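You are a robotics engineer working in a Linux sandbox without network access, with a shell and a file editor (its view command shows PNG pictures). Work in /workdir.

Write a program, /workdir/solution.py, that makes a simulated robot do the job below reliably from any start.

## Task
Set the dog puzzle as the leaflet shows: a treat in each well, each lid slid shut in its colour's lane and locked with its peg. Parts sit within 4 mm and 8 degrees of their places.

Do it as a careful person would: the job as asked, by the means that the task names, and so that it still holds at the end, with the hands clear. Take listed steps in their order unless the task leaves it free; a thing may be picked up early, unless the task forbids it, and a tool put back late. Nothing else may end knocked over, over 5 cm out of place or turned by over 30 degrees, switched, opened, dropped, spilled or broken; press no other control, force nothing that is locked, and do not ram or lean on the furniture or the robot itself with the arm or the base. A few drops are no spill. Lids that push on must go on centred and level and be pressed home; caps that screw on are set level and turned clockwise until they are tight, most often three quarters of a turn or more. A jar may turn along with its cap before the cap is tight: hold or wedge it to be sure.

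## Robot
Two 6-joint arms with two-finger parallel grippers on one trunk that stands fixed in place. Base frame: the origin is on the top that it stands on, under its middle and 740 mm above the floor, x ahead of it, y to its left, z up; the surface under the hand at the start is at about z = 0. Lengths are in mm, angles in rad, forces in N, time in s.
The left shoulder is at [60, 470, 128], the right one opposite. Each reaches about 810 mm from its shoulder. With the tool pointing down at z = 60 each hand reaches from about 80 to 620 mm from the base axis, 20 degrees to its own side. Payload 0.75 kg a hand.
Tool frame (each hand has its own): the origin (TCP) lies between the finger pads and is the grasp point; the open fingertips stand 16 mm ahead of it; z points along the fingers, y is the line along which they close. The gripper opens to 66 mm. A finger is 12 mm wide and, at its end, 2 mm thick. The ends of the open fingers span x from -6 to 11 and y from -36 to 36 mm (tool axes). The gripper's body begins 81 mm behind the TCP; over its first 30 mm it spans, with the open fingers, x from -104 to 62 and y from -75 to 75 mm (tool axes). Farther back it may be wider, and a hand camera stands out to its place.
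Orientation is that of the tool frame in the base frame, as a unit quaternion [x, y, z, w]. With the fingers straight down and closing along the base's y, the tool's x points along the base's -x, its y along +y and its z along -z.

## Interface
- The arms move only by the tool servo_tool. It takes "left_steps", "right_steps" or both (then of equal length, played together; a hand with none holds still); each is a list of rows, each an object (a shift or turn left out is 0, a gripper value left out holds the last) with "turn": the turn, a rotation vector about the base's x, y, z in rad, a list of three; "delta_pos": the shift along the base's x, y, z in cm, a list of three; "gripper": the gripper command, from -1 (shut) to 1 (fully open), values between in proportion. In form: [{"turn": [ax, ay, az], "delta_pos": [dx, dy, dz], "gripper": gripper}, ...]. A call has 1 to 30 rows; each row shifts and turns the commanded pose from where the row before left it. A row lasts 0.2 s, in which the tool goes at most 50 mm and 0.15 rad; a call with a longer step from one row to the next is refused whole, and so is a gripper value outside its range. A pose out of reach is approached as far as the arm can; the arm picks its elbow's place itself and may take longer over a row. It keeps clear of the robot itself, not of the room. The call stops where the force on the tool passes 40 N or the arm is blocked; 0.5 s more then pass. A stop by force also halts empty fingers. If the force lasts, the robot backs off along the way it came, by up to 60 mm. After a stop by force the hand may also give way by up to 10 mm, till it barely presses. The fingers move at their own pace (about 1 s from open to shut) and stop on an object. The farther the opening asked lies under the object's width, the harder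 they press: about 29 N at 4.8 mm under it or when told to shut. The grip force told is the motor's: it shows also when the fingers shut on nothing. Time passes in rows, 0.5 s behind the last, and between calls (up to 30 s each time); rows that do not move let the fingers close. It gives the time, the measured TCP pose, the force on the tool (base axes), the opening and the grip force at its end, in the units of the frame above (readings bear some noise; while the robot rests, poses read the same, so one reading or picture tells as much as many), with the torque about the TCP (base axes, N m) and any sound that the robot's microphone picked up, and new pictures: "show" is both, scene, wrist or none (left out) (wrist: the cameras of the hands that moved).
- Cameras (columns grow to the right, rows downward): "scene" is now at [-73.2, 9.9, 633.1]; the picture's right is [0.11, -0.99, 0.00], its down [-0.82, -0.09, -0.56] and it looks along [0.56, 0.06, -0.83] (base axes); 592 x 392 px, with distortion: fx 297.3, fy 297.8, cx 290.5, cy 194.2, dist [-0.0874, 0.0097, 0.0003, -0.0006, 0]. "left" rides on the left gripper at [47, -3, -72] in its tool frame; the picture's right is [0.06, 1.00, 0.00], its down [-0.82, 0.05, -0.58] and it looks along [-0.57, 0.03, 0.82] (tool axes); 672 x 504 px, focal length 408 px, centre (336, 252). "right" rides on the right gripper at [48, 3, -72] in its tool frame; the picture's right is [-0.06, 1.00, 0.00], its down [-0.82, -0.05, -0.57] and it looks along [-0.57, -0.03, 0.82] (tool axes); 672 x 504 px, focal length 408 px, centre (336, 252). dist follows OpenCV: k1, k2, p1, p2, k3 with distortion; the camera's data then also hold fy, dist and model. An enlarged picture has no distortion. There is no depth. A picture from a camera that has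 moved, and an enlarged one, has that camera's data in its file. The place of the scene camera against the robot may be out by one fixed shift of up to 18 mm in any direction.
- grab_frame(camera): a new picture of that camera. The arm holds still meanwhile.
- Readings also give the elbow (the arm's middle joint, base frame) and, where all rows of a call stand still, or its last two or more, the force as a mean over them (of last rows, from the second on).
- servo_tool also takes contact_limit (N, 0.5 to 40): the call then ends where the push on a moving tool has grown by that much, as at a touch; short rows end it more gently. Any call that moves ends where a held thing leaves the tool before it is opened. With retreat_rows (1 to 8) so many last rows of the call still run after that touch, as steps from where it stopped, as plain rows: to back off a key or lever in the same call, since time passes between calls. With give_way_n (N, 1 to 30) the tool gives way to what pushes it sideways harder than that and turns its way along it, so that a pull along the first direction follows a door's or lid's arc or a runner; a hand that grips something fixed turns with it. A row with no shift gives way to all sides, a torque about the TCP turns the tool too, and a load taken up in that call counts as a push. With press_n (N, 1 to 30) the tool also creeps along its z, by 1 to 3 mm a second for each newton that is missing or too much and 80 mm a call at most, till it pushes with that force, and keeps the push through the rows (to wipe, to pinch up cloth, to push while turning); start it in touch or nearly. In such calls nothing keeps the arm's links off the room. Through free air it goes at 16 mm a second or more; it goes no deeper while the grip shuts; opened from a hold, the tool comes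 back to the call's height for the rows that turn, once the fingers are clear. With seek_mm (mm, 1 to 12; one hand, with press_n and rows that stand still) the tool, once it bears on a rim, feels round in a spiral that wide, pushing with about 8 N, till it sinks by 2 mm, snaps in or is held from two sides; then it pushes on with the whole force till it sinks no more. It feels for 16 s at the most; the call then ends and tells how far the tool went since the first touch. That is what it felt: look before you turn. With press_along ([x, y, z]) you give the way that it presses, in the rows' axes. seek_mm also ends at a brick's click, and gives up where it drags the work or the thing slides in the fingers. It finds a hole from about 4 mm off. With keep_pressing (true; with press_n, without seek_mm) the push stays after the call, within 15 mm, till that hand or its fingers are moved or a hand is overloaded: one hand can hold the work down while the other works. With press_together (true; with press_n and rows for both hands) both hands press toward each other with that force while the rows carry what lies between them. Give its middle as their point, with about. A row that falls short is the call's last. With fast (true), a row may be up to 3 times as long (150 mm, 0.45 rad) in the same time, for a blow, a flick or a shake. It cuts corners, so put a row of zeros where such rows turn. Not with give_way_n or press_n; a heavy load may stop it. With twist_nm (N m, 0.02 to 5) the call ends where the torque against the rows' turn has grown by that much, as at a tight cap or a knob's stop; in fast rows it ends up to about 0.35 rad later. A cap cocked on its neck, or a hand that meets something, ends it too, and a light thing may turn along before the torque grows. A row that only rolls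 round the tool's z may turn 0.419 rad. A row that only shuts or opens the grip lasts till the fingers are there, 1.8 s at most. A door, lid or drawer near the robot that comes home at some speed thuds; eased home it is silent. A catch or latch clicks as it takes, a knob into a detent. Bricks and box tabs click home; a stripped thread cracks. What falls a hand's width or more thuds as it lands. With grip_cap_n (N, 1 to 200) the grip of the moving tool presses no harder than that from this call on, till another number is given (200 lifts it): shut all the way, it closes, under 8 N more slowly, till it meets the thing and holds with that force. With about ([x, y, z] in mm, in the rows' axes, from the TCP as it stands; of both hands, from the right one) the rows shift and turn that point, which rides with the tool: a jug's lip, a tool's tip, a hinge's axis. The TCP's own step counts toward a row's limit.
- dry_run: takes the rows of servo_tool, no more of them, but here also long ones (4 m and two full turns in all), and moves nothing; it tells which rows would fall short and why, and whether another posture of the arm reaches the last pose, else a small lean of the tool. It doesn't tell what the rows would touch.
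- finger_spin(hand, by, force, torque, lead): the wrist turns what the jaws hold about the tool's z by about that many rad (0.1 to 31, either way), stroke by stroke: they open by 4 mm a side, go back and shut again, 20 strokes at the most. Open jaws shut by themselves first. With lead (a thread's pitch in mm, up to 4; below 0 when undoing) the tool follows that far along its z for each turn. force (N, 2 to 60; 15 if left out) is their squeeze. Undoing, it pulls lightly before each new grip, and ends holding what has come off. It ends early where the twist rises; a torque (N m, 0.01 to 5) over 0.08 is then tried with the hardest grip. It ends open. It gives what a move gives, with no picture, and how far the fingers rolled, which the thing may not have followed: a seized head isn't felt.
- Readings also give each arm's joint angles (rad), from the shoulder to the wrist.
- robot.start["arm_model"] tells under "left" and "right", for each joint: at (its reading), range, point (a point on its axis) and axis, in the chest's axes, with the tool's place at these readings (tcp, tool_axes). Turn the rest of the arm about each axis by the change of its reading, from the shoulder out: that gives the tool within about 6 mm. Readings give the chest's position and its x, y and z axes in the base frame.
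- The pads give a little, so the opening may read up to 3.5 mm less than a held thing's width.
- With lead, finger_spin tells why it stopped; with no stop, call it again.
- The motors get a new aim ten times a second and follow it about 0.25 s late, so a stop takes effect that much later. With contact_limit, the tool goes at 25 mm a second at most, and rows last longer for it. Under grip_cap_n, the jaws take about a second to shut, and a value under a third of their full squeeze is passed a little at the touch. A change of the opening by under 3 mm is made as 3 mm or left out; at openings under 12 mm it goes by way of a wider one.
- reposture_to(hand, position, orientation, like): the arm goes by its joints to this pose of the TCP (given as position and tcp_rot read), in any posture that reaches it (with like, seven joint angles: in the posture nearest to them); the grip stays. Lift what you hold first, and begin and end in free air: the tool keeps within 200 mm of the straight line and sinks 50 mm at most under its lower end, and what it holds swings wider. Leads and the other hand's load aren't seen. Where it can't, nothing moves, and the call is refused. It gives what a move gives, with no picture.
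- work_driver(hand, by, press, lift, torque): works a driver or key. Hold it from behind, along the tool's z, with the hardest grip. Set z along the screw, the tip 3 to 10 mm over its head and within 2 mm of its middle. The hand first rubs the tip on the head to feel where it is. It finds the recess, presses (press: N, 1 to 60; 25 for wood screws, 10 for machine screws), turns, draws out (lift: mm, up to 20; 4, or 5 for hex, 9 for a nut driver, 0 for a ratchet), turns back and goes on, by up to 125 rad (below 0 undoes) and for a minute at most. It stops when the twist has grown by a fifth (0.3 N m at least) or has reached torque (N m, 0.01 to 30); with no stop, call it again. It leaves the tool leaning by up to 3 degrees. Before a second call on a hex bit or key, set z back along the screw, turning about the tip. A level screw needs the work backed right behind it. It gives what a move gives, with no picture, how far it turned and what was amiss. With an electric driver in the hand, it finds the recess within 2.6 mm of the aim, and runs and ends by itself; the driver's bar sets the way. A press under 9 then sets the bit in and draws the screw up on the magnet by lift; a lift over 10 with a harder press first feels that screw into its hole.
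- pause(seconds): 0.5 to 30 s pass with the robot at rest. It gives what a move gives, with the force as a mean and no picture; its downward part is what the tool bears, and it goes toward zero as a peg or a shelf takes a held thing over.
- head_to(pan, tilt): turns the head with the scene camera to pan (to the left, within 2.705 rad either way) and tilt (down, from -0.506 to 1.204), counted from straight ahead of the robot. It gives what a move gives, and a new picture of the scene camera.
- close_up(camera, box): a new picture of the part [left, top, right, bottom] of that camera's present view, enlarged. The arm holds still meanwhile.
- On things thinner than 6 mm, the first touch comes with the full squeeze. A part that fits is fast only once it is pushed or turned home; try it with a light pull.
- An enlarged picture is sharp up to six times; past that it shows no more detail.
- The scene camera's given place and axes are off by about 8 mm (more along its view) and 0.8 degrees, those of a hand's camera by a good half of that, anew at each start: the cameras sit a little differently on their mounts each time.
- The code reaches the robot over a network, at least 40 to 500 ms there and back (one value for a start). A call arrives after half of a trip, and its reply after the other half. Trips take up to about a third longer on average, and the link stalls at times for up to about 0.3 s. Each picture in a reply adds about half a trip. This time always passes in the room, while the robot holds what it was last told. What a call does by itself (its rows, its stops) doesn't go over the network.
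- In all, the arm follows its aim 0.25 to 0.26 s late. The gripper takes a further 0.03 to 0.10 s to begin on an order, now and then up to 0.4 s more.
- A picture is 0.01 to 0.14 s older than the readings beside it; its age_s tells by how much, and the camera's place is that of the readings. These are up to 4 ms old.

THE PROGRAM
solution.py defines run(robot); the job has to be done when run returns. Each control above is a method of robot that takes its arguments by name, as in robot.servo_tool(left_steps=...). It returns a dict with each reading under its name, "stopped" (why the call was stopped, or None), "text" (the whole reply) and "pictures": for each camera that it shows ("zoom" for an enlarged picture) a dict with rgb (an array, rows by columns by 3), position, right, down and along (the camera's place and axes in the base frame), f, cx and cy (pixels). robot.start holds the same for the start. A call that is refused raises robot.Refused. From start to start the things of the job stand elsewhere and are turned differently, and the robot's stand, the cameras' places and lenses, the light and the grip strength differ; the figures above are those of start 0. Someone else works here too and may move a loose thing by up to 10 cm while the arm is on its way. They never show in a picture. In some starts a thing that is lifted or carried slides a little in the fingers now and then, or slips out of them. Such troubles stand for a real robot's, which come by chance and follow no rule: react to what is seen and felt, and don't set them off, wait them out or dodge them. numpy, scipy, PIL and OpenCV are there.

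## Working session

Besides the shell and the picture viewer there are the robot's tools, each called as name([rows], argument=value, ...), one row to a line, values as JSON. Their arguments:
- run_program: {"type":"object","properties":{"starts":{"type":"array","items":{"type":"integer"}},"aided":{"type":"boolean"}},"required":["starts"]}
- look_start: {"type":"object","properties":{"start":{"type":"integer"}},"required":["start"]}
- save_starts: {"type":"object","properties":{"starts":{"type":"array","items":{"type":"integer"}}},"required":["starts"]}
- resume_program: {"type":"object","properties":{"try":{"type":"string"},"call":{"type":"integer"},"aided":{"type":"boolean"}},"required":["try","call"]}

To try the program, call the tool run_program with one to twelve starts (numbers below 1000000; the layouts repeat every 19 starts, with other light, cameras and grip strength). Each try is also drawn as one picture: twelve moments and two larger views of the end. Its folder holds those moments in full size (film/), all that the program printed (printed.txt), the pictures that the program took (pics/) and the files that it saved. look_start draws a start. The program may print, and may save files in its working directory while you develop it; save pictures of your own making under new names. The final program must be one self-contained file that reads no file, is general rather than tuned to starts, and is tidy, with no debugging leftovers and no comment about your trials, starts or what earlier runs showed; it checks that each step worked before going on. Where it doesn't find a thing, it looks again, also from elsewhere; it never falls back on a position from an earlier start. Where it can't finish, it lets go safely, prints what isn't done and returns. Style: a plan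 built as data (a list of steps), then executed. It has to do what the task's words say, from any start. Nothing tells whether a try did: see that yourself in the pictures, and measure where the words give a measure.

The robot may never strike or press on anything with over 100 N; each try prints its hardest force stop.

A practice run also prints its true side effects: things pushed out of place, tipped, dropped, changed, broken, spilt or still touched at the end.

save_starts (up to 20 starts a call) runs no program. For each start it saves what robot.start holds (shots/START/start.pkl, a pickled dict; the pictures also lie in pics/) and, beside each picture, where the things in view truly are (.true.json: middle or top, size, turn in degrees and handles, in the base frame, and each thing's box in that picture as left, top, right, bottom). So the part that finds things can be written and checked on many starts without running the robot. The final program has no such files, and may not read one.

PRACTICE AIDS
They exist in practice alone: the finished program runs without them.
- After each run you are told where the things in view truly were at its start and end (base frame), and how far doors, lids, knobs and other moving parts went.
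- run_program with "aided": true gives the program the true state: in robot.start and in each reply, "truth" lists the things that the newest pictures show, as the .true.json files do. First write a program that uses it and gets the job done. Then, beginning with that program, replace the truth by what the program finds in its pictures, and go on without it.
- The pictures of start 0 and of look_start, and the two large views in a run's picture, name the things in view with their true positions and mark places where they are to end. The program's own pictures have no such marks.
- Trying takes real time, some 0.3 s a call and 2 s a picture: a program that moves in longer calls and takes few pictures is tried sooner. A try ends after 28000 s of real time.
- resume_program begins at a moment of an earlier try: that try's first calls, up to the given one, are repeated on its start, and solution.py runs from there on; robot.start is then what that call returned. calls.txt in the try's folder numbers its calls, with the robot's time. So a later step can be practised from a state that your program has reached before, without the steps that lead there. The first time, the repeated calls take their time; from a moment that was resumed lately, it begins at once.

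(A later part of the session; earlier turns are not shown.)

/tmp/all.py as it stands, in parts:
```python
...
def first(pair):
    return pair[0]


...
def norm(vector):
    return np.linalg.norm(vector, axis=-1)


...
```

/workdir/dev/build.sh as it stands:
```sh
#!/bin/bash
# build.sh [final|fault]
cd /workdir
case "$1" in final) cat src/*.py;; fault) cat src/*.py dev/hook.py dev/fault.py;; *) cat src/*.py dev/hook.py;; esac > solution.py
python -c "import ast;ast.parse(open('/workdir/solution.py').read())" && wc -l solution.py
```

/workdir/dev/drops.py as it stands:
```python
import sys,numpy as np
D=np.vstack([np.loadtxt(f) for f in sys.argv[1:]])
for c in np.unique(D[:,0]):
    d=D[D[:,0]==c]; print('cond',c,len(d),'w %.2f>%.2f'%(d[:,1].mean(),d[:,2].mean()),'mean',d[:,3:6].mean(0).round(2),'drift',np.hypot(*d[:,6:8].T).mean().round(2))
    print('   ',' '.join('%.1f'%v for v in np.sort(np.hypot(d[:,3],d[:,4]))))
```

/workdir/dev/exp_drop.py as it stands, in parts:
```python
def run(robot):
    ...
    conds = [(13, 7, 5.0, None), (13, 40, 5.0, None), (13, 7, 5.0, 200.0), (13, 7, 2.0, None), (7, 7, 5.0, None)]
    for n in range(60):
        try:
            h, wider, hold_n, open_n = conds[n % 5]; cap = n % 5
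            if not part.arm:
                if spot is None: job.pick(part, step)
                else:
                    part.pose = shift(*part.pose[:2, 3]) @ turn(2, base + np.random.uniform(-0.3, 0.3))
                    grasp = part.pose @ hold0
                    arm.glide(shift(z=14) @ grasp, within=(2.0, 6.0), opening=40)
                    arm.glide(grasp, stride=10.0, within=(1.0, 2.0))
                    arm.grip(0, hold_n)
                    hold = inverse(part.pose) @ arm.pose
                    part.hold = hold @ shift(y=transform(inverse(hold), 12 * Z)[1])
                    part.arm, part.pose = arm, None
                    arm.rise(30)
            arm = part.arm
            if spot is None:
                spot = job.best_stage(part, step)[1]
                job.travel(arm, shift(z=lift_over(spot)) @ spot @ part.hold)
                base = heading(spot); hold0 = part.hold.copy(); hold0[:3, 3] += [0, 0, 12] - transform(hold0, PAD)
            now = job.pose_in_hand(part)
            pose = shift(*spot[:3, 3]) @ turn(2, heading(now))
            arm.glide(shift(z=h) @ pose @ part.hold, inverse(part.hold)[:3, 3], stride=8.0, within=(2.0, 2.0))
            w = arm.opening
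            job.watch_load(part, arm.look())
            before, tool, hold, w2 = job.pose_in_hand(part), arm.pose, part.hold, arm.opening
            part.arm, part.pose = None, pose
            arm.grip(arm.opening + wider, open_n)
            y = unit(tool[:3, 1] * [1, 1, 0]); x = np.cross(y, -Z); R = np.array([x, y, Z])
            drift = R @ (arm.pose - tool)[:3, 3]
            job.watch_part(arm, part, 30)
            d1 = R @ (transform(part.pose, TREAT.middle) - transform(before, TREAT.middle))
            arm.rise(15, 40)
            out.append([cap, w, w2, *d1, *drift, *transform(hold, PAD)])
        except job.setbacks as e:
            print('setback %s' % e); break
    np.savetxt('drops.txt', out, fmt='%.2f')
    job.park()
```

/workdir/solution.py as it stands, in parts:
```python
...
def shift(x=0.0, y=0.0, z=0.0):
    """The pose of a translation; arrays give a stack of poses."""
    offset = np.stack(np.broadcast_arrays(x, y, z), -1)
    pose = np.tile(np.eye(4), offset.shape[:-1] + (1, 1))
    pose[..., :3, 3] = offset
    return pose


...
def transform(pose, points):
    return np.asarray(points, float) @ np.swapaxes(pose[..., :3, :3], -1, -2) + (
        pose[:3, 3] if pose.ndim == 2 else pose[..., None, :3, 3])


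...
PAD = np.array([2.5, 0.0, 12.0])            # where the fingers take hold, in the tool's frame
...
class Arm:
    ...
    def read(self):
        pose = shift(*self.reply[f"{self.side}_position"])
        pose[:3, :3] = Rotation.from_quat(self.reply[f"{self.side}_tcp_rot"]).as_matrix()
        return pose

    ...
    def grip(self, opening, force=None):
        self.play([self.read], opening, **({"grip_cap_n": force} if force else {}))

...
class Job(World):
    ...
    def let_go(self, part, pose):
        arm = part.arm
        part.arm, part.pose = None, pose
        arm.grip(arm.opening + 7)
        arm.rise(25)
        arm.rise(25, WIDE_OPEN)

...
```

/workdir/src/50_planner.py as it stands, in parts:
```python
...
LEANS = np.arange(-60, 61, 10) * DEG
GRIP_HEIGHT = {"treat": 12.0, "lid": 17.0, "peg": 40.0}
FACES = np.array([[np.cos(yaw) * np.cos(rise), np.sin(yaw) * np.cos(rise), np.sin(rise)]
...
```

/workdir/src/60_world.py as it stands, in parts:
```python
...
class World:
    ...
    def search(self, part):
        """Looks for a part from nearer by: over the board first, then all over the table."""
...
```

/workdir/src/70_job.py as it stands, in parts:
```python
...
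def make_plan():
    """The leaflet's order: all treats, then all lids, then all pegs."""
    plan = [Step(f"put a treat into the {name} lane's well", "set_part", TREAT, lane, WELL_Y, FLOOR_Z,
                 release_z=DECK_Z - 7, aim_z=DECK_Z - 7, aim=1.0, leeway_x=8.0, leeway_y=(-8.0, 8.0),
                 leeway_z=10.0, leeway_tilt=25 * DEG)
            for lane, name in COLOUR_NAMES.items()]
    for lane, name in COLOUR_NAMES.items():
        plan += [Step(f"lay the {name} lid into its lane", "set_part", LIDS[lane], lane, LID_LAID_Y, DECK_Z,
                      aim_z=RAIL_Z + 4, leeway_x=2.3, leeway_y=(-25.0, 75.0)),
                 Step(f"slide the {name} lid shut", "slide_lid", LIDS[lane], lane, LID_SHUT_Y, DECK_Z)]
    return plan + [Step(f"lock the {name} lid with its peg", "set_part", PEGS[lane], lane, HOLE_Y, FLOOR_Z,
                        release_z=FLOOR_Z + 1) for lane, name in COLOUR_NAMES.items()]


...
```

```bash
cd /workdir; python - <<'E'
import numpy as np
np.set_printoptions(suppress=True,linewidth=150)
D=np.loadtxt('runs/036_start517/drops.txt'); n=np.hypot(D[:,3],D[:,4])
print('cond w w2 dx dy dz drift3 pad3'); print(D[np.argsort(-n)[:14]].round(1))
A=np.vstack([D[D[:,0]<3],np.loadtxt('runs/034_start511/drops.txt')]); k=np.abs(A[:,4])
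for i,nm in [(1,'w'),(5,'dz'),(11,'padz')]: print(nm,np.corrcoef(A[:,i],k)[0,1].round(2))
print('padxy',np.corrcoef(np.hypot(A[:,9],A[:,10]),k)[0,1].round(2),'drift',np.corrcoef(A[:,7],A[:,4])[0,1].round(2))
E
cat dev/exp_drop.py | head -12
```

```text
cond w w2 dx dy dz drift3 pad3
[[  0.   24.7  24.7   0.8   3.5 -12.7   0.7  -0.1  -1.3   0.6  -0.4   9. ]
 [  1.   24.7  24.7   0.2   3.  -11.7   0.2  -0.7  -1.7  -0.   -0.    9.4]
 [  2.   24.5  24.5   0.8   2.4 -13.2  -0.3   0.2  -2.9   0.6  -0.4   9.1]
 [  2.   24.7  24.7   0.8   1.6 -14.   -0.5   0.1  -0.3  -0.8   0.5  10.2]
 [  4.   24.7  24.7   0.1   1.6  -2.4  -0.1   1.5   0.   -0.3   0.2  11.6]
 [  1.   24.7  24.7   0.6   1.5 -11.6  -0.2  -0.6  -1.   -0.2   0.2  10.6]
 [  3.   24.7  24.7   0.3   1.5 -10.7   0.   -1.2  -1.7  -0.1   0.1   9.5]
 [  1.   24.7  24.7  -0.    1.5 -12.   -1.3  -0.5  -0.6   0.2  -0.2   8.7]
 [  1.   24.7  24.7   0.3   1.4 -12.9  -1.    0.1  -0.5   0.6  -0.3   9.5]
 [  1.   24.7  24.7   1.2   0.7 -10.9   0.7   0.1  -0.4   0.1  -0.1  10.9]
 [  0.   24.7  24.7  -0.2   1.3 -11.9  -0.9   0.1  -0.8   0.1  -0.   10.8]
 [  2.   24.7  24.7   0.4   1.2 -11.2   0.2  -0.5  -1.2  -0.6   0.3  11.8]
 [  1.   24.7  24.7   0.4   1.2 -12.7   0.5  -0.6  -1.4  -0.    0.   11. ]
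 [  3.   24.7  24.7   0.1   1.2 -13.4  -0.2   0.3  -0.3   0.4  -0.2  10.5]]
w 0.08
dz -0.23
padz -0.21
padxy 0.09 drift 0.17


def run(robot):
    job = Job(robot, make_plan()); job.prepare()
    step = job.plan[0]; part = job.choose_part(step); spot = None; out = []
    conds = [(13, 7, 5.0, None), (13, 40, 5.0, None), (13, 7, 5.0, 200.0), (13, 7, 2.0, None), (7, 7, 5.0, None)]
    for n in range(60):
        try:
            h, wider, hold_n, open_n = conds[n % 5]; cap = n % 5
            if not part.arm:
                if spot is None: job.pick(part, step)
                else:
```

```bash
cd /workdir; python - <<'E'
s=open('dev/exp_drop.py').read()
s=s.replace("conds = [(13, 7, 5.0, None), (13, 40, 5.0, None), (13, 7, 5.0, 200.0), (13, 7, 2.0, None), (7, 7, 5.0, None)]\n    for n in range(60):",
 "conds = [(13, 0, None), (13, 0, 1.0), (10, 2.5, None), (10, 2.5, 1.0)]\n    for n in range(112):")
s=s.replace("h, wider, hold_n, open_n = conds[n % 5]; cap = n % 5","h, higher, soft = conds[n % 4]; cap = n % 4")
s=s.replace("arm.grip(0, hold_n)","arm.grip(0, 5.0)")
s=s.replace("grasp = part.pose @ hold0","grasp = part.pose @ shift(z=higher) @ hold0")
s=s.replace("            w = arm.opening\n","            w = arm.opening\n            if soft: arm.grip(0, soft)\n            gf = arm.reply[arm.side + '_gripper_force']\n")
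s=s.replace("arm.grip(arm.opening + wider, open_n)","arm.grip(arm.opening + 7)")
s=s.replace("*transform(hold, PAD)])","*transform(hold, PAD), gf])")
open('dev/exp_drop.py','w').write(s)
E
cat src/*.py dev/exp_drop.py > solution.py; sed -i "s/'drift',np.hypot(\*d\[:,6:8\].T).mean().round(2))/'padz %.1f+-%.1f'%(d[:,11].mean(),d[:,11].std()),'force',d[:,-1].mean().round(1))/" dev/drops.py
```

```text
(no output)
```

run_program(starts=[517])

```text
start 517: the program ran to its end; ended at 3092 s after 1758 calls; force stops 0; side effects: none; picture: runs/037_start517/film.png
truly, at the start (base frame, mm): dog puzzle board middle [354.0, 22.0, 21.0], turned -15.0 degrees; dog treat middle [285.0, -238.0, 12.0], turned -86.0 degrees; red sliding lid middle [412.0, 428.0, 16.0], turned -179.0 degrees; round peg middle [439.0, -208.0, 26.0], turned -114.0 degrees; dog treat middle [290.0, -298.0, 12.0], turned -86.0 degrees; blue sliding lid middle [322.0, 263.0, 16.0], turned -164.0 degrees; square peg middle [242.0, 414.0, 26.0], turned 80.0 degrees; dog treat middle [345.0, -233.0, 12.0], turned -86.0 degrees; yellow sliding lid middle [302.0, 397.0, 16.0], turned -5.0 degrees; six-sided peg middle [47.0, -108.0, 26.0], turned -42.0 degrees; dog treat middle [349.0, -293.0, 12.0], turned -86.0 degrees; green sliding lid middle [487.0, 266.0, 16.0], turned 137.0 degrees; oval peg middle [258.0, 242.0, 26.0], turned -169.0 degrees; treat dish middle [317.0, -266.0, 4.0], turned -86.0 degrees; leaflet middle [660.0, 152.0, 133.0], turned -91.0 degrees
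truly, at the end (base frame, mm): dog puzzle board middle [354.0, 22.0, 21.0], turned -15.0 degrees; dog treat middle [285.0, -238.0, 12.0], turned -86.0 degrees; red sliding lid middle [412.0, 428.0, 16.0], turned -179.0 degrees; round peg middle [439.0, -208.0, 26.0], turned -114.0 degrees; dog treat middle [290.0, -298.0, 12.0], turned -86.0 degrees; blue sliding lid middle [322.0, 263.0, 16.0], turned -164.0 degrees; square peg middle [242.0, 414.0, 26.0], turned 80.0 degrees; dog treat middle [128.0, 34.0, 8.0], turned -55.0 degrees; yellow sliding lid middle [302.0, 397.0, 16.0], turned -5.0 degrees; six-sided peg middle [47.0, -108.0, 26.0], turned -42.0 degrees; dog treat middle [349.0, -293.0, 12.0], turned -86.0 degrees; green sliding lid middle [487.0, 266.0, 16.0], turned 137.0 degrees; oval peg middle [258.0, 242.0, 26.0], turned -169.0 degrees; treat dish middle [317.0, -266.0, 4.0], turned -86.0 degrees
```

```bash
cd /workdir; python dev/drops.py runs/037_start517/drops.txt; cat runs/037_start517/printed.txt
```

```text
cond 0.0 28 w 24.66>24.66 mean [  0.15  -0.92 -12.36] padz 10.5+-1.2 force 3.4
    0.4 0.4 0.4 0.4 0.4 0.5 0.5 0.5 0.5 0.6 0.6 0.6 0.6 0.7 0.9 1.1 1.3 1.3 1.4 1.4 1.5 1.5 1.6 2.1 2.1 2.1 2.5 3.3
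cond 1.0 28 w 24.65>24.70 mean [  0.37  -0.94 -11.64] padz 10.6+-1.1 force 3.3
    0.1 0.2 0.4 0.5 0.5 0.6 0.6 0.6 0.6 0.6 0.7 0.8 1.0 1.0 1.0 1.1 1.1 1.3 1.3 1.3 1.5 1.6 1.7 1.9 1.9 2.2 2.8 2.9
cond 2.0 28 w 24.65>24.65 mean [ 0.17 -0.3  -9.33] padz 13.1+-1.0 force 3.4
    0.1 0.2 0.3 0.3 0.3 0.3 0.4 0.4 0.4 0.4 0.5 0.5 0.5 0.5 0.6 0.6 0.6 0.6 0.7 0.7 0.9 0.9 0.9 1.1 1.3 1.4 1.5 1.7
cond 3.0 28 w 24.60>24.70 mean [ 0.33 -0.35 -8.35] padz 12.7+-1.1 force 3.3
    0.1 0.2 0.2 0.3 0.4 0.4 0.4 0.4 0.5 0.5 0.6 0.6 0.6 0.6 0.6 0.7 0.7 0.7 0.8 1.0 1.1 1.2 1.3 1.3 1.4 1.8 1.8 1.8
```

```bash
cd /workdir; python - <<'E'
import numpy as np,re,glob
D=np.loadtxt('runs/037_start517/drops.txt'); n=np.hypot(D[:,3],D[:,4]); z=D[:,11]
for lo,hi in [(7,9.5),(9.5,10.5),(10.5,11.5),(11.5,12.5),(12.5,13.5),(13.5,18)]:
    m=(z>=lo)&(z<hi); print(lo,hi,m.sum(),'mean %.2f max %.1f'%(n[m].mean(),n[m].max()))
sl=[];first=[]
for f in sum([glob.glob(f'runs/{r}_*/dbg.txt') for r in ('019','020','021','035')],[]):
    last=None
    for l in open(f):
        if 'STEP' in l: kind='treat' if 'put a treat' in l else 'lid' if 'lid into' in l else 'peg'
        if ' grip 0.0' in l: last=None
        if ' load ' in l:
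            p=np.array(re.search(r'pad \(([^)]*)\)',l).group(1).split(),float)
            if last is None:
                if kind=='treat': first.append(p[2])
            elif np.linalg.norm(p-last)>1.5: sl.append((kind,f[9:17],(p-last).round(1).tolist()))
            last=p
print('treat first pad z',np.percentile(first,[0,5,50,95,100]),len(first))
for s in sl: print(*s)
E
```

```text
7 9.5 12 mean 1.38 max 2.9
9.5 10.5 17 mean 1.21 max 3.3
10.5 11.5 20 mean 0.95 max 2.2
11.5 12.5 24 mean 0.77 max 2.1
12.5 13.5 19 mean 0.80 max 1.8
13.5 18 20 mean 0.69 max 1.8
treat first pad z [ 7.7  9.6 11.5 13.4 14.5] 241
lid start103 [-1.4, -1.2, 11.2]
lid start103 [1.6, 1.3, 1.6]
peg start103 [0.7, -0.4, 1.9]
treat start110 [-0.1, 0.1, 1.7]
treat start107 [-0.1, -0.2, 1.7]
treat start101 [0.5, 0.0, 3.3]
lid start111 [-0.4, -0.1, 6.6]
peg start100 [0.5, 0.4, 2.0]
peg start113 [-0.2, 0.0, 2.4]
peg start521 [0.0, 0.0, 2.0]
peg start521 [0.1, 0.0, 4.8]
peg start517 [-0.4, -0.2, 2.9]
peg start520 [0.1, 0.2, -1.7]
peg start520 [0.0, 0.4, 1.5]
lid start522 [0.0, 0.0, 6.2]
lid start522 [0.0, 0.0, 6.3]
treat start518 [0.1, 0.5, 2.1]
treat start518 [0.1, 0.3, 3.5]
lid start518 [-1.0, -0.1, 6.4]
```

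```bash
cd /workdir; sed -i 's/release_z=DECK_Z - 7, aim_z=DECK_Z - 7, aim=1.0,/release_z=DECK_Z - 9, aim_z=DECK_Z - 9, aim=1.0,/' src/70_job.py; sed -i 's/GRIP_HEIGHT = {"treat": 12.0,/GRIP_HEIGHT = {"treat": 13.5,/' src/50_planner.py; grep -n "GRIP_HEIGHT" src/*.py | cut -c1-150; dev/build.sh; cat >> solution.py <<'E'
_mp = make_plan
make_plan = lambda: _mp()[:4]
E
```

```text
src/50_planner.py:6:GRIP_HEIGHT = {"treat": 13.5, "lid": 17.0, "peg": 40.0}
src/50_planner.py:105:    widths = grip_width(shape, holds(GRIP_HEIGHT[shape.kind]))
src/50_planner.py:112:    options = holds(GRIP_HEIGHT[shape.kind])
src/70_job.py:182:        tools = pose @ holds(GRIP_HEIGHT[shape.kind])
src/70_job.py:212:        options, picks, leeway = holds(GRIP_HEIGHT[shape.kind]), [], 2.0 * min(part.troubles, 2)
src/70_job.py:317:        part.hold = hold @ shift(y=transform(inverse(hold), GRIP_HEIGHT[part.shape.kind] * Z)[1])
2080 solution.py
```

run_program(starts=[517,511,514,523,520,120])

```text
start 517: the program ran to its end; ended at 735 s after 342 calls; force stops 0; side effects: none; picture: runs/038_start517/film.png
truly, at the start (base frame, mm): dog puzzle board middle [354.0, 22.0, 21.0], turned -15.0 degrees; dog treat middle [285.0, -238.0, 12.0], turned -86.0 degrees; red sliding lid middle [412.0, 428.0, 16.0], turned -179.0 degrees; round peg middle [439.0, -208.0, 26.0], turned -114.0 degrees; dog treat middle [290.0, -298.0, 12.0], turned -86.0 degrees; blue sliding lid middle [322.0, 263.0, 16.0], turned -164.0 degrees; square peg middle [242.0, 414.0, 26.0], turned 80.0 degrees; dog treat middle [345.0, -233.0, 12.0], turned -86.0 degrees; yellow sliding lid middle [302.0, 397.0, 16.0], turned -5.0 degrees; six-sided peg middle [47.0, -108.0, 26.0], turned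 -42.0 degrees; dog treat middle [349.0, -293.0, 12.0], turned -86.0 degrees; green sliding lid middle [487.0, 266.0, 16.0], turned 137.0 degrees; oval peg middle [258.0, 242.0, 26.0], turned -169.0 degrees; treat dish middle [317.0, -266.0, 4.0], turned -86.0 degrees; leaflet middle [660.0, 152.0, 133.0], turned -91.0 degrees
truly, at the end (base frame, mm): dog puzzle board middle [354.0, 22.0, 21.0], turned -15.0 degrees; dog treat middle [404.0, 58.0, 18.0], turned -96.0 degrees; red sliding lid middle [412.0, 428.0, 16.0], turned -179.0 degrees; round peg middle [439.0, -208.0, 26.0], turned -114.0 degrees; dog treat middle [476.0, 38.0, 18.0], turned -6.0 degrees; blue sliding lid middle [322.0, 263.0, 16.0], turned -164.0 degrees; square peg middle [242.0, 414.0, 26.0], turned 80.0 degrees; dog treat middle [259.0, 97.0, 18.0], turned -56.0 degrees; yellow sliding lid middle [302.0, 397.0, 16.0], turned -5.0 degrees; six-sided peg middle [47.0, -108.0, 26.0], turned -42.0 degrees; dog treat middle [330.0, 79.0, 18.0], turned 138.0 degrees; green sliding lid middle [487.0, 266.0, 16.0], turned 137.0 degrees; oval peg middle [258.0, 242.0, 26.0], turned -169.0 degrees; treat dish middle [317.0, -266.0, 4.0], turned -86.0 degrees
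While trying to put a treat into the blue lane's well: the dog treat cannot be set the way it is held now.
The puzzle is set.

start 511: the program ran to its end; ended at 539 s after 220 calls; force stops 0; side effects: none; picture: runs/038_start511/film.png
truly, at the start (base frame, mm): dog puzzle board middle [341.0, -11.0, 21.0], turned 4.0 degrees; dog treat middle [307.0, -289.0, 12.0], turned -103.0 degrees; red sliding lid middle [344.0, 206.0, 16.0], turned 160.0 degrees; round peg middle [188.0, -175.0, 26.0], turned -147.0 degrees; dog treat middle [293.0, -347.0, 12.0], turned -103.0 degrees; blue sliding lid middle [430.0, 293.0, 16.0], turned 155.0 degrees; square peg middle [470.0, 158.0, 26.0], turned -74.0 degrees; dog treat middle [365.0, -303.0, 12.0], turned -103.0 degrees; yellow sliding lid middle [161.0, 322.0, 16.0], turned -23.0 degrees; six-sided peg middle [323.0, -199.0, 26.0], turned -63.0 degrees; dog treat middle [352.0, -361.0, 12.0], turned -103.0 degrees; green sliding lid middle [249.0, 345.0, 16.0], turned -12.0 degrees; oval peg middle [301.0, 129.0, 26.0], turned 121.0 degrees; treat dish middle [329.0, -325.0, 4.0], turned -103.0 degrees; leaflet middle [628.0, -57.0, 133.0], turned -89.0 degrees
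truly, at the end (base frame, mm): dog puzzle board middle [341.0, -10.0, 21.0], turned 4.0 degrees; dog treat middle [226.0, 29.0, 18.0], turned 139.0 degrees; red sliding lid middle [344.0, 206.0, 16.0], turned 160.0 degrees; round peg middle [188.0, -175.0, 26.0], turned -147.0 degrees; dog treat middle [375.0, 41.0, 18.0], turned 121.0 degrees; blue sliding lid middle [430.0, 293.0, 16.0], turned 155.0 degrees; square peg middle [470.0, 158.0, 26.0], turned -74.0 degrees; dog treat middle [301.0, 36.0, 18.0], turned 48.0 degrees; yellow sliding lid middle [161.0, 322.0, 16.0], turned -23.0 degrees; six-sided peg middle [323.0, -199.0, 26.0], turned -63.0 degrees; dog treat middle [450.0, 45.0, 18.0], turned 32.0 degrees; green sliding lid middle [249.0, 345.0, 16.0], turned -12.0 degrees; oval peg middle [301.0, 129.0, 26.0], turned 121.0 degrees; treat dish middle [329.0, -325.0, 4.0], turned -103.0 degrees
The puzzle is set.

start 514: the program ran to its end; ended at 466 s after 269 calls; force stops 0; side effects: none; picture: runs/038_start514/film.png
truly, at the start (base frame, mm): dog puzzle board middle [325.0, 127.0, 21.0], turned -89.0 degrees; dog treat middle [333.0, -144.0, 12.0], turned -59.0 degrees; red sliding lid middle [207.0, 349.0, 16.0], turned 61.0 degrees; round peg middle [148.0, -213.0, 26.0], turned 40.0 degrees; dog treat middle [364.0, -196.0, 12.0], turned -59.0 degrees; blue sliding lid middle [384.0, 376.0, 16.0], turned -124.0 degrees; square peg middle [311.0, 399.0, 26.0], turned 78.0 degrees; dog treat middle [385.0, -113.0, 12.0], turned -59.0 degrees; yellow sliding lid middle [133.0, 172.0, 16.0], turned 20.0 degrees; six-sided peg middle [436.0, -288.0, 26.0], turned 102.0 degrees; dog treat middle [415.0, -165.0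, 12.0], turned -59.0 degrees; green sliding lid middle [439.0, 488.0, 16.0], turned -81.0 degrees; oval peg middle [217.0, 528.0, 26.0], turned 107.0 degrees; treat dish middle [374.0, -155.0, 4.0], turned -59.0 degrees; leaflet middle [569.0, 204.0, 133.0], turned -96.0 degrees
truly, at the end (base frame, mm): dog puzzle board middle [325.0, 127.0, 21.0], turned -89.0 degrees; dog treat middle [371.0, 166.0, 18.0], turned -26.0 degrees; red sliding lid middle [207.0, 349.0, 16.0], turned 61.0 degrees; round peg middle [148.0, -213.0, 26.0], turned 40.0 degrees; dog treat middle [376.0, 16.0, 18.0], turned -10.0 degrees; blue sliding lid middle [384.0, 376.0, 16.0], turned -124.0 degrees; square peg middle [311.0, 399.0, 26.0], turned 78.0 degrees; dog treat middle [369.0, 243.0, 18.0], turned -107.0 degrees; yellow sliding lid middle [133.0, 172.0, 16.0], turned 20.0 degrees; six-sided peg middle [436.0, -288.0, 26.0], turned 102.0 degrees; dog treat middle [373.0, 91.0, 18.0], turned 119.0 degrees; green sliding lid middle [439.0, 488.0, 16.0], turned -81.0 degrees; oval peg middle [217.0, 528.0, 26.0], turned 107.0 degrees; leaflet middle [569.0, 204.0, 133.0], turned -96.0 degrees; treat dish middle [374.0, -155.0, 4.0], turned -59.0 degrees
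The puzzle is set.

start 523: the program ran to its end; ended at 339 s after 176 calls; force stops 0; side effects: none; picture: runs/038_start523/film.png
truly, at the start (base frame, mm): dog puzzle board middle [310.0, -34.0, 21.0], turned -89.0 degrees; dog treat middle [281.0, -303.0, 12.0], turned -81.0 degrees; red sliding lid middle [280.0, 184.0, 16.0], turned 4.0 degrees; round peg middle [189.0, -291.0, 26.0], turned -19.0 degrees; dog treat middle [290.0, -362.0, 12.0], turned -81.0 degrees; blue sliding lid middle [-12.0, 257.0, 16.0], turned 8.0 degrees; square peg middle [441.0, 137.0, 26.0], turned -80.0 degrees; dog treat middle [340.0, -294.0, 12.0], turned -81.0 degrees; yellow sliding lid middle [445.0, 261.0, 16.0], turned -77.0 degrees; six-sided peg middle [476.0, -142.0, 26.0], turned 167.0 degrees; dog treat middle [350.0, -353.0, 12.0], turned -81.0 degrees; green sliding lid middle [138.0, 94.0, 16.0], turned -77.0 degrees; oval peg middle [442.0, 26.0, 26.0], turned -70.0 degrees; treat dish middle [315.0, -328.0, 4.0], turned -81.0 degrees; leaflet middle [615.0, 17.0, 133.0], turned -88.0 degrees
truly, at the end (base frame, mm): dog puzzle board middle [310.0, -34.0, 21.0], turned -89.0 degrees; dog treat middle [359.0, 2.0, 18.0], turned -19.0 degrees; red sliding lid middle [280.0, 184.0, 16.0], turned 4.0 degrees; round peg middle [189.0, -291.0, 26.0], turned -19.0 degrees; dog treat middle [360.0, -146.0, 18.0], turned -97.0 degrees; blue sliding lid middle [-12.0, 257.0, 16.0], turned 8.0 degrees; square peg middle [441.0, 137.0, 26.0], turned -80.0 degrees; dog treat middle [357.0, 81.0, 18.0], turned -34.0 degrees; yellow sliding lid middle [445.0, 261.0, 16.0], turned -77.0 degrees; six-sided peg middle [476.0, -142.0,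 26.0], turned 167.0 degrees; dog treat middle [359.0, -71.0, 18.0], turned -33.0 degrees; green sliding lid middle [138.0, 94.0, 16.0], turned -77.0 degrees; oval peg middle [442.0, 26.0, 26.0], turned -70.0 degrees; treat dish middle [315.0, -328.0, 4.0], turned -81.0 degrees
The puzzle is set.

start 520: the program ran to its end; ended at 584 s after 312 calls; force stops 0; side effects: none; picture: runs/038_start520/film.png
truly, at the start (base frame, mm): dog puzzle board middle [358.0, 104.0, 21.0], turned 176.0 degrees; dog treat middle [265.0, -191.0, 12.0], turned -87.0 degrees; red sliding lid middle [396.0, 451.0, 16.0], turned 11.0 degrees; round peg middle [517.0, -146.0, 26.0], turned 109.0 degrees; dog treat middle [269.0, -251.0, 12.0], turned -87.0 degrees; blue sliding lid middle [173.0, 313.0, 16.0], turned -21.0 degrees; square peg middle [124.0, 223.0, 26.0], turned 174.0 degrees; dog treat middle [325.0, -188.0, 12.0], turned -87.0 degrees; yellow sliding lid middle [220.0, 445.0, 16.0], turned 75.0 degrees; six-sided peg middle [430.0, -57.0, 26.0], turned 84.0 degrees; dog treat middle [328.0, -248.0, 12.0], turned -87.0 degrees; green sliding lid middle [578.0, 324.0, 16.0], turned -27.0 degrees; oval peg middle [320.0, -58.0, 26.0], turned 147.0 degrees; treat dish middle [297.0, -220.0, 4.0], turned -87.0 degrees; leaflet middle [653.0, 39.0, 133.0], turned -91.0 degrees
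truly, at the end (base frame, mm): dog puzzle board middle [358.0, 104.0, 21.0], turned 176.0 degrees; dog treat middle [394.0, 52.0, 18.0], turned 148.0 degrees; red sliding lid middle [396.0, 451.0, 16.0], turned 11.0 degrees; round peg middle [517.0, -146.0, 26.0], turned 109.0 degrees; dog treat middle [243.0, 64.0, 18.0], turned 129.0 degrees; blue sliding lid middle [173.0, 313.0, 16.0], turned -21.0 degrees; square peg middle [124.0, 223.0, 26.0], turned 174.0 degrees; dog treat middle [467.0, 48.0, 18.0], turned 141.0 degrees; yellow sliding lid middle [220.0, 445.0, 16.0], turned 75.0 degrees; six-sided peg middle [430.0, -57.0, 26.0], turned 84.0 degrees; dog treat middle [318.0, 60.0, 18.0], turned 93.0 degrees; green sliding lid middle [578.0, 324.0, 16.0], turned -27.0 degrees; oval peg middle [320.0, -58.0, 26.0], turned 147.0 degrees; treat dish middle [297.0, -220.0, 4.0], turned -87.0 degrees
The puzzle is set.

start 120: the program ran to its end; ended at 426 s after 200 calls; force stops 0; side effects: none; picture: runs/038_start120/film.png
truly, at the start (base frame, mm): dog puzzle board middle [294.0, -10.0, 21.0], turned -90.0 degrees; dog treat middle [201.0, -269.0, 12.0], turned -80.0 degrees; red sliding lid middle [364.0, 205.0, 16.0], turned -47.0 degrees; round peg middle [433.0, 47.0, 26.0], turned -77.0 degrees; dog treat middle [212.0, -328.0, 12.0], turned -80.0 degrees; blue sliding lid middle [337.0, 303.0, 16.0], turned -162.0 degrees; square peg middle [152.0, 28.0, 26.0], turned -94.0 degrees; dog treat middle [260.0, -259.0, 12.0], turned -80.0 degrees; yellow sliding lid middle [213.0, 244.0, 16.0], turned -45.0 degrees; six-sided peg middle [119.0, -294.0, 26.0], turned -102.0 degrees; dog treat middle [271.0, -318.0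, 12.0], turned -80.0 degrees; green sliding lid middle [233.0, 374.0, 16.0], turned -65.0 degrees; oval peg middle [139.0, 174.0, 26.0], turned 15.0 degrees; treat dish middle [236.0, -294.0, 4.0], turned -80.0 degrees; leaflet middle [594.0, -30.0, 133.0], turned -90.0 degrees
truly, at the end (base frame, mm): dog puzzle board middle [294.0, -10.0, 21.0], turned -90.0 degrees; dog treat middle [341.0, 26.0, 18.0], turned 133.0 degrees; red sliding lid middle [364.0, 205.0, 16.0], turned -47.0 degrees; round peg middle [433.0, 47.0, 26.0], turned -77.0 degrees; dog treat middle [342.0, -123.0, 18.0], turned -37.0 degrees; blue sliding lid middle [337.0, 303.0, 16.0], turned -162.0 degrees; square peg middle [152.0, 28.0, 26.0], turned -94.0 degrees; dog treat middle [343.0, 102.0, 18.0], turned 27.0 degrees; yellow sliding lid middle [213.0, 244.0, 16.0], turned -45.0 degrees; six-sided peg middle [119.0, -294.0, 26.0], turned -102.0 degrees; dog treat middle [341.0, -47.0, 18.0], turned -155.0 degrees; green sliding lid middle [233.0, 374.0, 16.0], turned -65.0 degrees; oval peg middle [139.0, 174.0, 26.0], turned 15.0 degrees; treat dish middle [236.0, -294.0, 4.0], turned -80.0 degrees
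The puzzle is set.
```

```bash
cd /workdir; python dev/treat_stats.py 038 | head -12
```

```text
24 mean [-0.04583333 -0.075     ] sd [1.614254   0.81099219] pct [1.2863961  1.83847763 3.34778331 3.60245186 3.78549865]
038_start517 3.8 (3.7 -0.8 10.0) ['-0.1', '-0.4', '1.2'] ('-0.4 -0.1 14.1', '-0.1', '-0.2', '0.6')  52/117 61/115  None
038_start517 3.6 (-3.6 0.5 10.0) ['0.0', '0.1', '1.4'] ('-0.0 -0.1 15.8', '0.4', '0.6', '0.4')  48/115 66/113  None
038_start514 3.4 (-2.7 -2.1 10.0) ['0.2', '-0.9', '-0.8'] ('-1.8 0.4 12.8', '0.0', '0.2', '0.7')  52/116 48/92  None
038_start517 3.2 (3.1 -0.7 10.0) ['-0.1', '0.2', '0.2'] ('-1.1 0.7 15.2', '0.8', '0.7', '0.9')  44/115 63/114  None
038_start523 2.0 (-1.9 0.7 10.0) ['-0.6', '-0.6', '-1.4'] ('-0.3 -0.4 14.5', '0.4', '-0.1', '0.2')  65/129 68/130  None
038_start514 1.8 (-1.7 -0.7 10.0) ['0.1', '-0.2', '-0.2'] ('0.5 1.1 10.7', '0.1', '0.2', '1.2')  43/119 51/107  None
038_start523 1.8 (1.3 1.3 10.0) ['-0.5', '-0.2', '2.2'] ('-0.6 -0.4 12.9', '-9.0', '-0.3', '0.2')  71/99 71/99  None
038_start520 1.6 (-1.2 1.0 10.0) ['-0.1', '0.1', '3.4'] ('-0.2 0.4 11.4', '-0.4', '0.2', '0.8')  55/103 59/95  None
038_start120 1.4 (1.1 -0.9 10.1) ['0.3', '0.0', '0.7'] ('-0.4 -0.7 14.1', '10.2', '-0.3', '0.6')  62/122 69/122  None
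038_start120 1.4 (-1.4 -0.1 10.0) ['0.0', '0.1', '0.4'] ('-0.0 0.0 12.4', '-0.0', '0.2', '0.3')  66/133 71/133  None
038_start520 1.3 (-1.3 -0.1 10.0) ['0.1', '-0.3', '-0.7'] ('0.6 -0.6 10.8', '-0.7', '0.1', '0.7')  55/105 59/96  None
```

```bash
cd /workdir; for f in runs/038_start517 runs/035_start520; do n=$(grep -n "SETBACK" $f/dbg.txt | head -1 | cut -d: -f1); sed -n "$((n-9)),$((n+8))p" $f/dbg.txt | grep -vE "found|fit_board|leaflet| dry |glide" | sed -E 's/ +/ /g' | cut -c1-150; echo; done; f=runs/035_start515; n=$(grep -n "SETBACK" $f/dbg.txt | head -1 | cut -d: -f1); sed -n "$((n-9)),$((n+12))p" $f/dbg.txt | grep -vE "found|fit_board|leaflet| dry " | sed -E 's/ +/ /g' | cut -c1-170; sed -n 60,125p src/50_planner.py
```

```text
 137 321 part 145/147 145/147 (129.6 29.7 0.8) h-31.5 t0.0
 141 329 grip 0.0 -> 24.2 6.1
 143 332 load 85/103 93/103 pad (-1.0 -0.1 13.3) lean -0.1 side 0.8 (130.4 28.1 79.9) h-30.7 t0.7
 143 332 insert
 145 336 load 66/103 87/102 pad (1.6 0.0 9.9) lean 14.6 side 0.2 (329.9 74.5 91.7) h-14.8 t15.4
 145 336 board 249/271 139/193 194/366 (356.8 21.1 -0.1) h-14.9 t0.1
 145 336 SETBACK insert the dog treat cannot be set the way it is held now
 145 336 recover
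 146 338 grip 0.0 -> 24.0 6.7
 150 347 scene board (356.9 21.5 0.0) h-14.9 t0.0
 150 347 STEP put a treat into the blue lane's well
 150 347 stand_aside
 152 356 load 88/104 95/105 pad (1.5 0.1 12.4) lean 14.6 side -0.4 (426.0 333.6 75.5) h-14.3 t0.6

 164 338 part 129/142 130/142 (129.7 -0.2 1.2) h-1.0 t0.0
 171 346 grip 0.0 -> 24.9 4.0
 173 349 load 91/102 96/102 pad (0.5 -0.0 9.2) lean -0.4 side 0.1 (130.0 -4.1 80.1) h30.6 t0.6
 173 349 insert
 176 361 load 95/102 90/102 pad (1.1 0.0 8.1) lean -0.2 side 0.1 (392.0 49.8 91.9) h176.4 t4.1
 176 361 board 276/298 147/226 204/385 (360.4 103.0 -0.1) h176.3 t0.0
 176 361 SETBACK insert the dog treat cannot be set the way it is held now
 176 361 recover
 177 362 grip 0.0 -> 24.9 4.0
 182 373 scene board (360.1 103.3 0.0) h176.3 t0.0
 182 373 STEP put a treat into the blue lane's well
 182 373 stand_aside
 185 388 load 102/102 101/101 pad (0.5 -0.0 9.3) lean -0.1 side 0.1 (129.6 96.4 76.8) h166.3 t2.2

 361 613 board 217/238 72/116 137/386 (252.1 -1.9 -0.2) h-14.5 t0.1
 361 613 part 96/101 seat (37.7 -19.5 30.5) h0.2 t0.0 
 363 616 glide (-1.7 0.0 -30.3) (-0.3 -2.2 -10.3 3.3) (0.3 -0.5 -2.5 2.3) z72 F(1 1 2)
 366 620 glide (0.3 -0.5 -22.5) (0.5 0.3 -12.8 3.0) (1.6 0.4 -3.9 3.0) (0.9 -0.2 0.9 2.1) z52 F(0 2 2)
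 372 630 glide (18.1 66.2 0.9) (18.8 56.6 1.7 -1.2) (10.5 45.5 -0.1 -1.6) (9.2 34.6 -0.2 -1.1) (5.5 22.9 -1.3 -1.8) (3.1 12.5 -0.3 -1.4) (0.4 2.5 -1.1 -2.3) z52 F(2 -6 -2
 375 633 glide (2.8 11.7 -1.1) (2.1 7.7 -0.4 -1.3) (2.0 4.1 1.0 -1.3) (0.2 1.5 -0.6 -1.9) z52 F(5 -11 -2)
 376 634 grip 43.6 -> 43.9 0.1
 379 637 board 165/182 31/69 94/310 (252.0 -2.1 -0.0) h-14.5 t0.0
 379 637 part 14/30 17/31 None
 379 637 SETBACK slide_lid the yellow lid is not where it was
 379 637 recover
 382 644 scene board (252.1 -1.6 0.0) h-14.6 t0.0
 386 658 STEP lay the yellow lid into its lane


def mishap_cost(arm, tools):
    """Makes a new try differ from those that went wrong."""
    def alike(pose):
        return (norm(tools[..., :2, 3] - pose[:2, 3]) < 50) & ((tools[..., :3, :3] * pose[:3, :3]).sum((-1, -2)) > 2.8)

    return sum(2.0 * alike(pose) for pose in arm.mishaps)


def work_cost(arm, tools, lift, opening, solids, leeway=0.0):
    """What it costs to come straight down to each tool pose from lift above it; leeway eats into the margins."""
    cost = posture_cost(arm, tools, leeway) + posture_cost(arm, shift(z=lift) @ tools, leeway)
    cost += 4 * lean_of(tools) ** 2 + mishap_cost(arm, tools)
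    usable = np.isfinite(cost)
    gaps = np.min([clearances(shift(z=z) @ tools[usable], hand_balls(opening), solids) for z in (0, lift / 3, lift)], 0)
    cost[usable] += np.where(gaps > -leeway, 3 * np.exp(-np.maximum(gaps, -leeway) / 3), np.inf).sum(-1)
    return cost


def blindness(arm, tools, board):
    """Grows as less of the board lies in the open upper part of the hand's picture."""
    right, down, depth = np.moveaxis(transform(inverse(tools @ arm.eye) @ board, BOARD.points[::6]), -1, 0)
    seen = (np.abs(right) < 0.8 * depth) & (np.abs(down + 0.28 * depth) < 0.32 * depth)
    return 3 * np.exp(-seen.mean(-1) / 0.1)


def holds(height):
    """The tool's poses in a part's frame, by yaw and lean, with the pads on its axis at a height."""
    yaws = np.arange(YAWS) * 2 * np.pi / YAWS
    return shift(z=height) @ tool_down(yaws[:, None], LEANS) @ shift(*-PAD)


def grip_width(shape, hold):
    """The part's width between the fingers."""
    return np.ptp(hold[..., :3, 1] @ shape.pieces[-1].T, axis=-1)


def lift_over(pose):
    """How far a part at this pose, or a hand that takes it, rises to travel."""
    return max(CLEAR_Z - pose[2, 3], 45.0)


def grip_costs(shape):
    """What each hold on an upright part costs: its narrowest side is best, and an oval also takes one on its ends."""
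    widths = grip_width(shape, holds(GRIP_HEIGHT[shape.kind]))
    on_ends = (widths > widths.max() - 0.3) & (shape is PEGS[GREEN])
    return np.select([widths < widths.min() + 0.3, on_ends], [0.0, 3.0], np.inf)


def hold_costs(arm, shape, pose, solids, spare, leeway=0.0):
    """The cost of each hold on a part at pose, with the fingers wider than the part by spare."""
    options = holds(GRIP_HEIGHT[shape.kind])
    tools, openings = pose @ options, grip_width(shape, options).round() + spare
    usable = (np.abs(tools[..., 2, 1]) < 0.2) & (lean_of(tools) < 65 * DEG)
    costs = np.full(usable.shape, np.inf)
    for opening in np.unique(openings[usable]):
        alike = usable & (openings == opening)
        costs[alike] = work_cost(arm, tools[alike], lift_over(pose), opening, solids, leeway)
    return costs


def by_heading(costs):
    """The costs of the holds on an upright part, for each heading that it may be turned to."""
    return np.array([np.roll(costs, -spin, 0) for spin in range(YAWS)])
```

```bash
cd /workdir; sed -i 's/release_z=DECK_Z - 9, aim_z=DECK_Z - 9, aim=1.0,/release_z=DECK_Z - 8.5, aim_z=DECK_Z - 8.5, aim=1.0,/' src/70_job.py; dev/build.sh final; diff solution.py dev/final_031.py; awk 'length>120' solution.py; cp solution.py dev/final_039.py; md5sum solution.py
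```

```text
1975 solution.py
1001c1001
< GRIP_HEIGHT = {"treat": 13.5, "lid": 17.0, "peg": 40.0}
---
> GRIP_HEIGHT = {"treat": 12.0, "lid": 17.0, "peg": 40.0}
1564c1564
<                  release_z=DECK_Z - 8.5, aim_z=DECK_Z - 8.5, aim=1.0, leeway_x=8.0, leeway_y=(-8.0, 8.0),
---
>                  release_z=DECK_Z - 7, aim_z=DECK_Z - 7, aim=1.0, leeway_x=8.0, leeway_y=(-8.0, 8.0),
afadcb5c7416eee2f7e930bf8a11de08  solution.py
```

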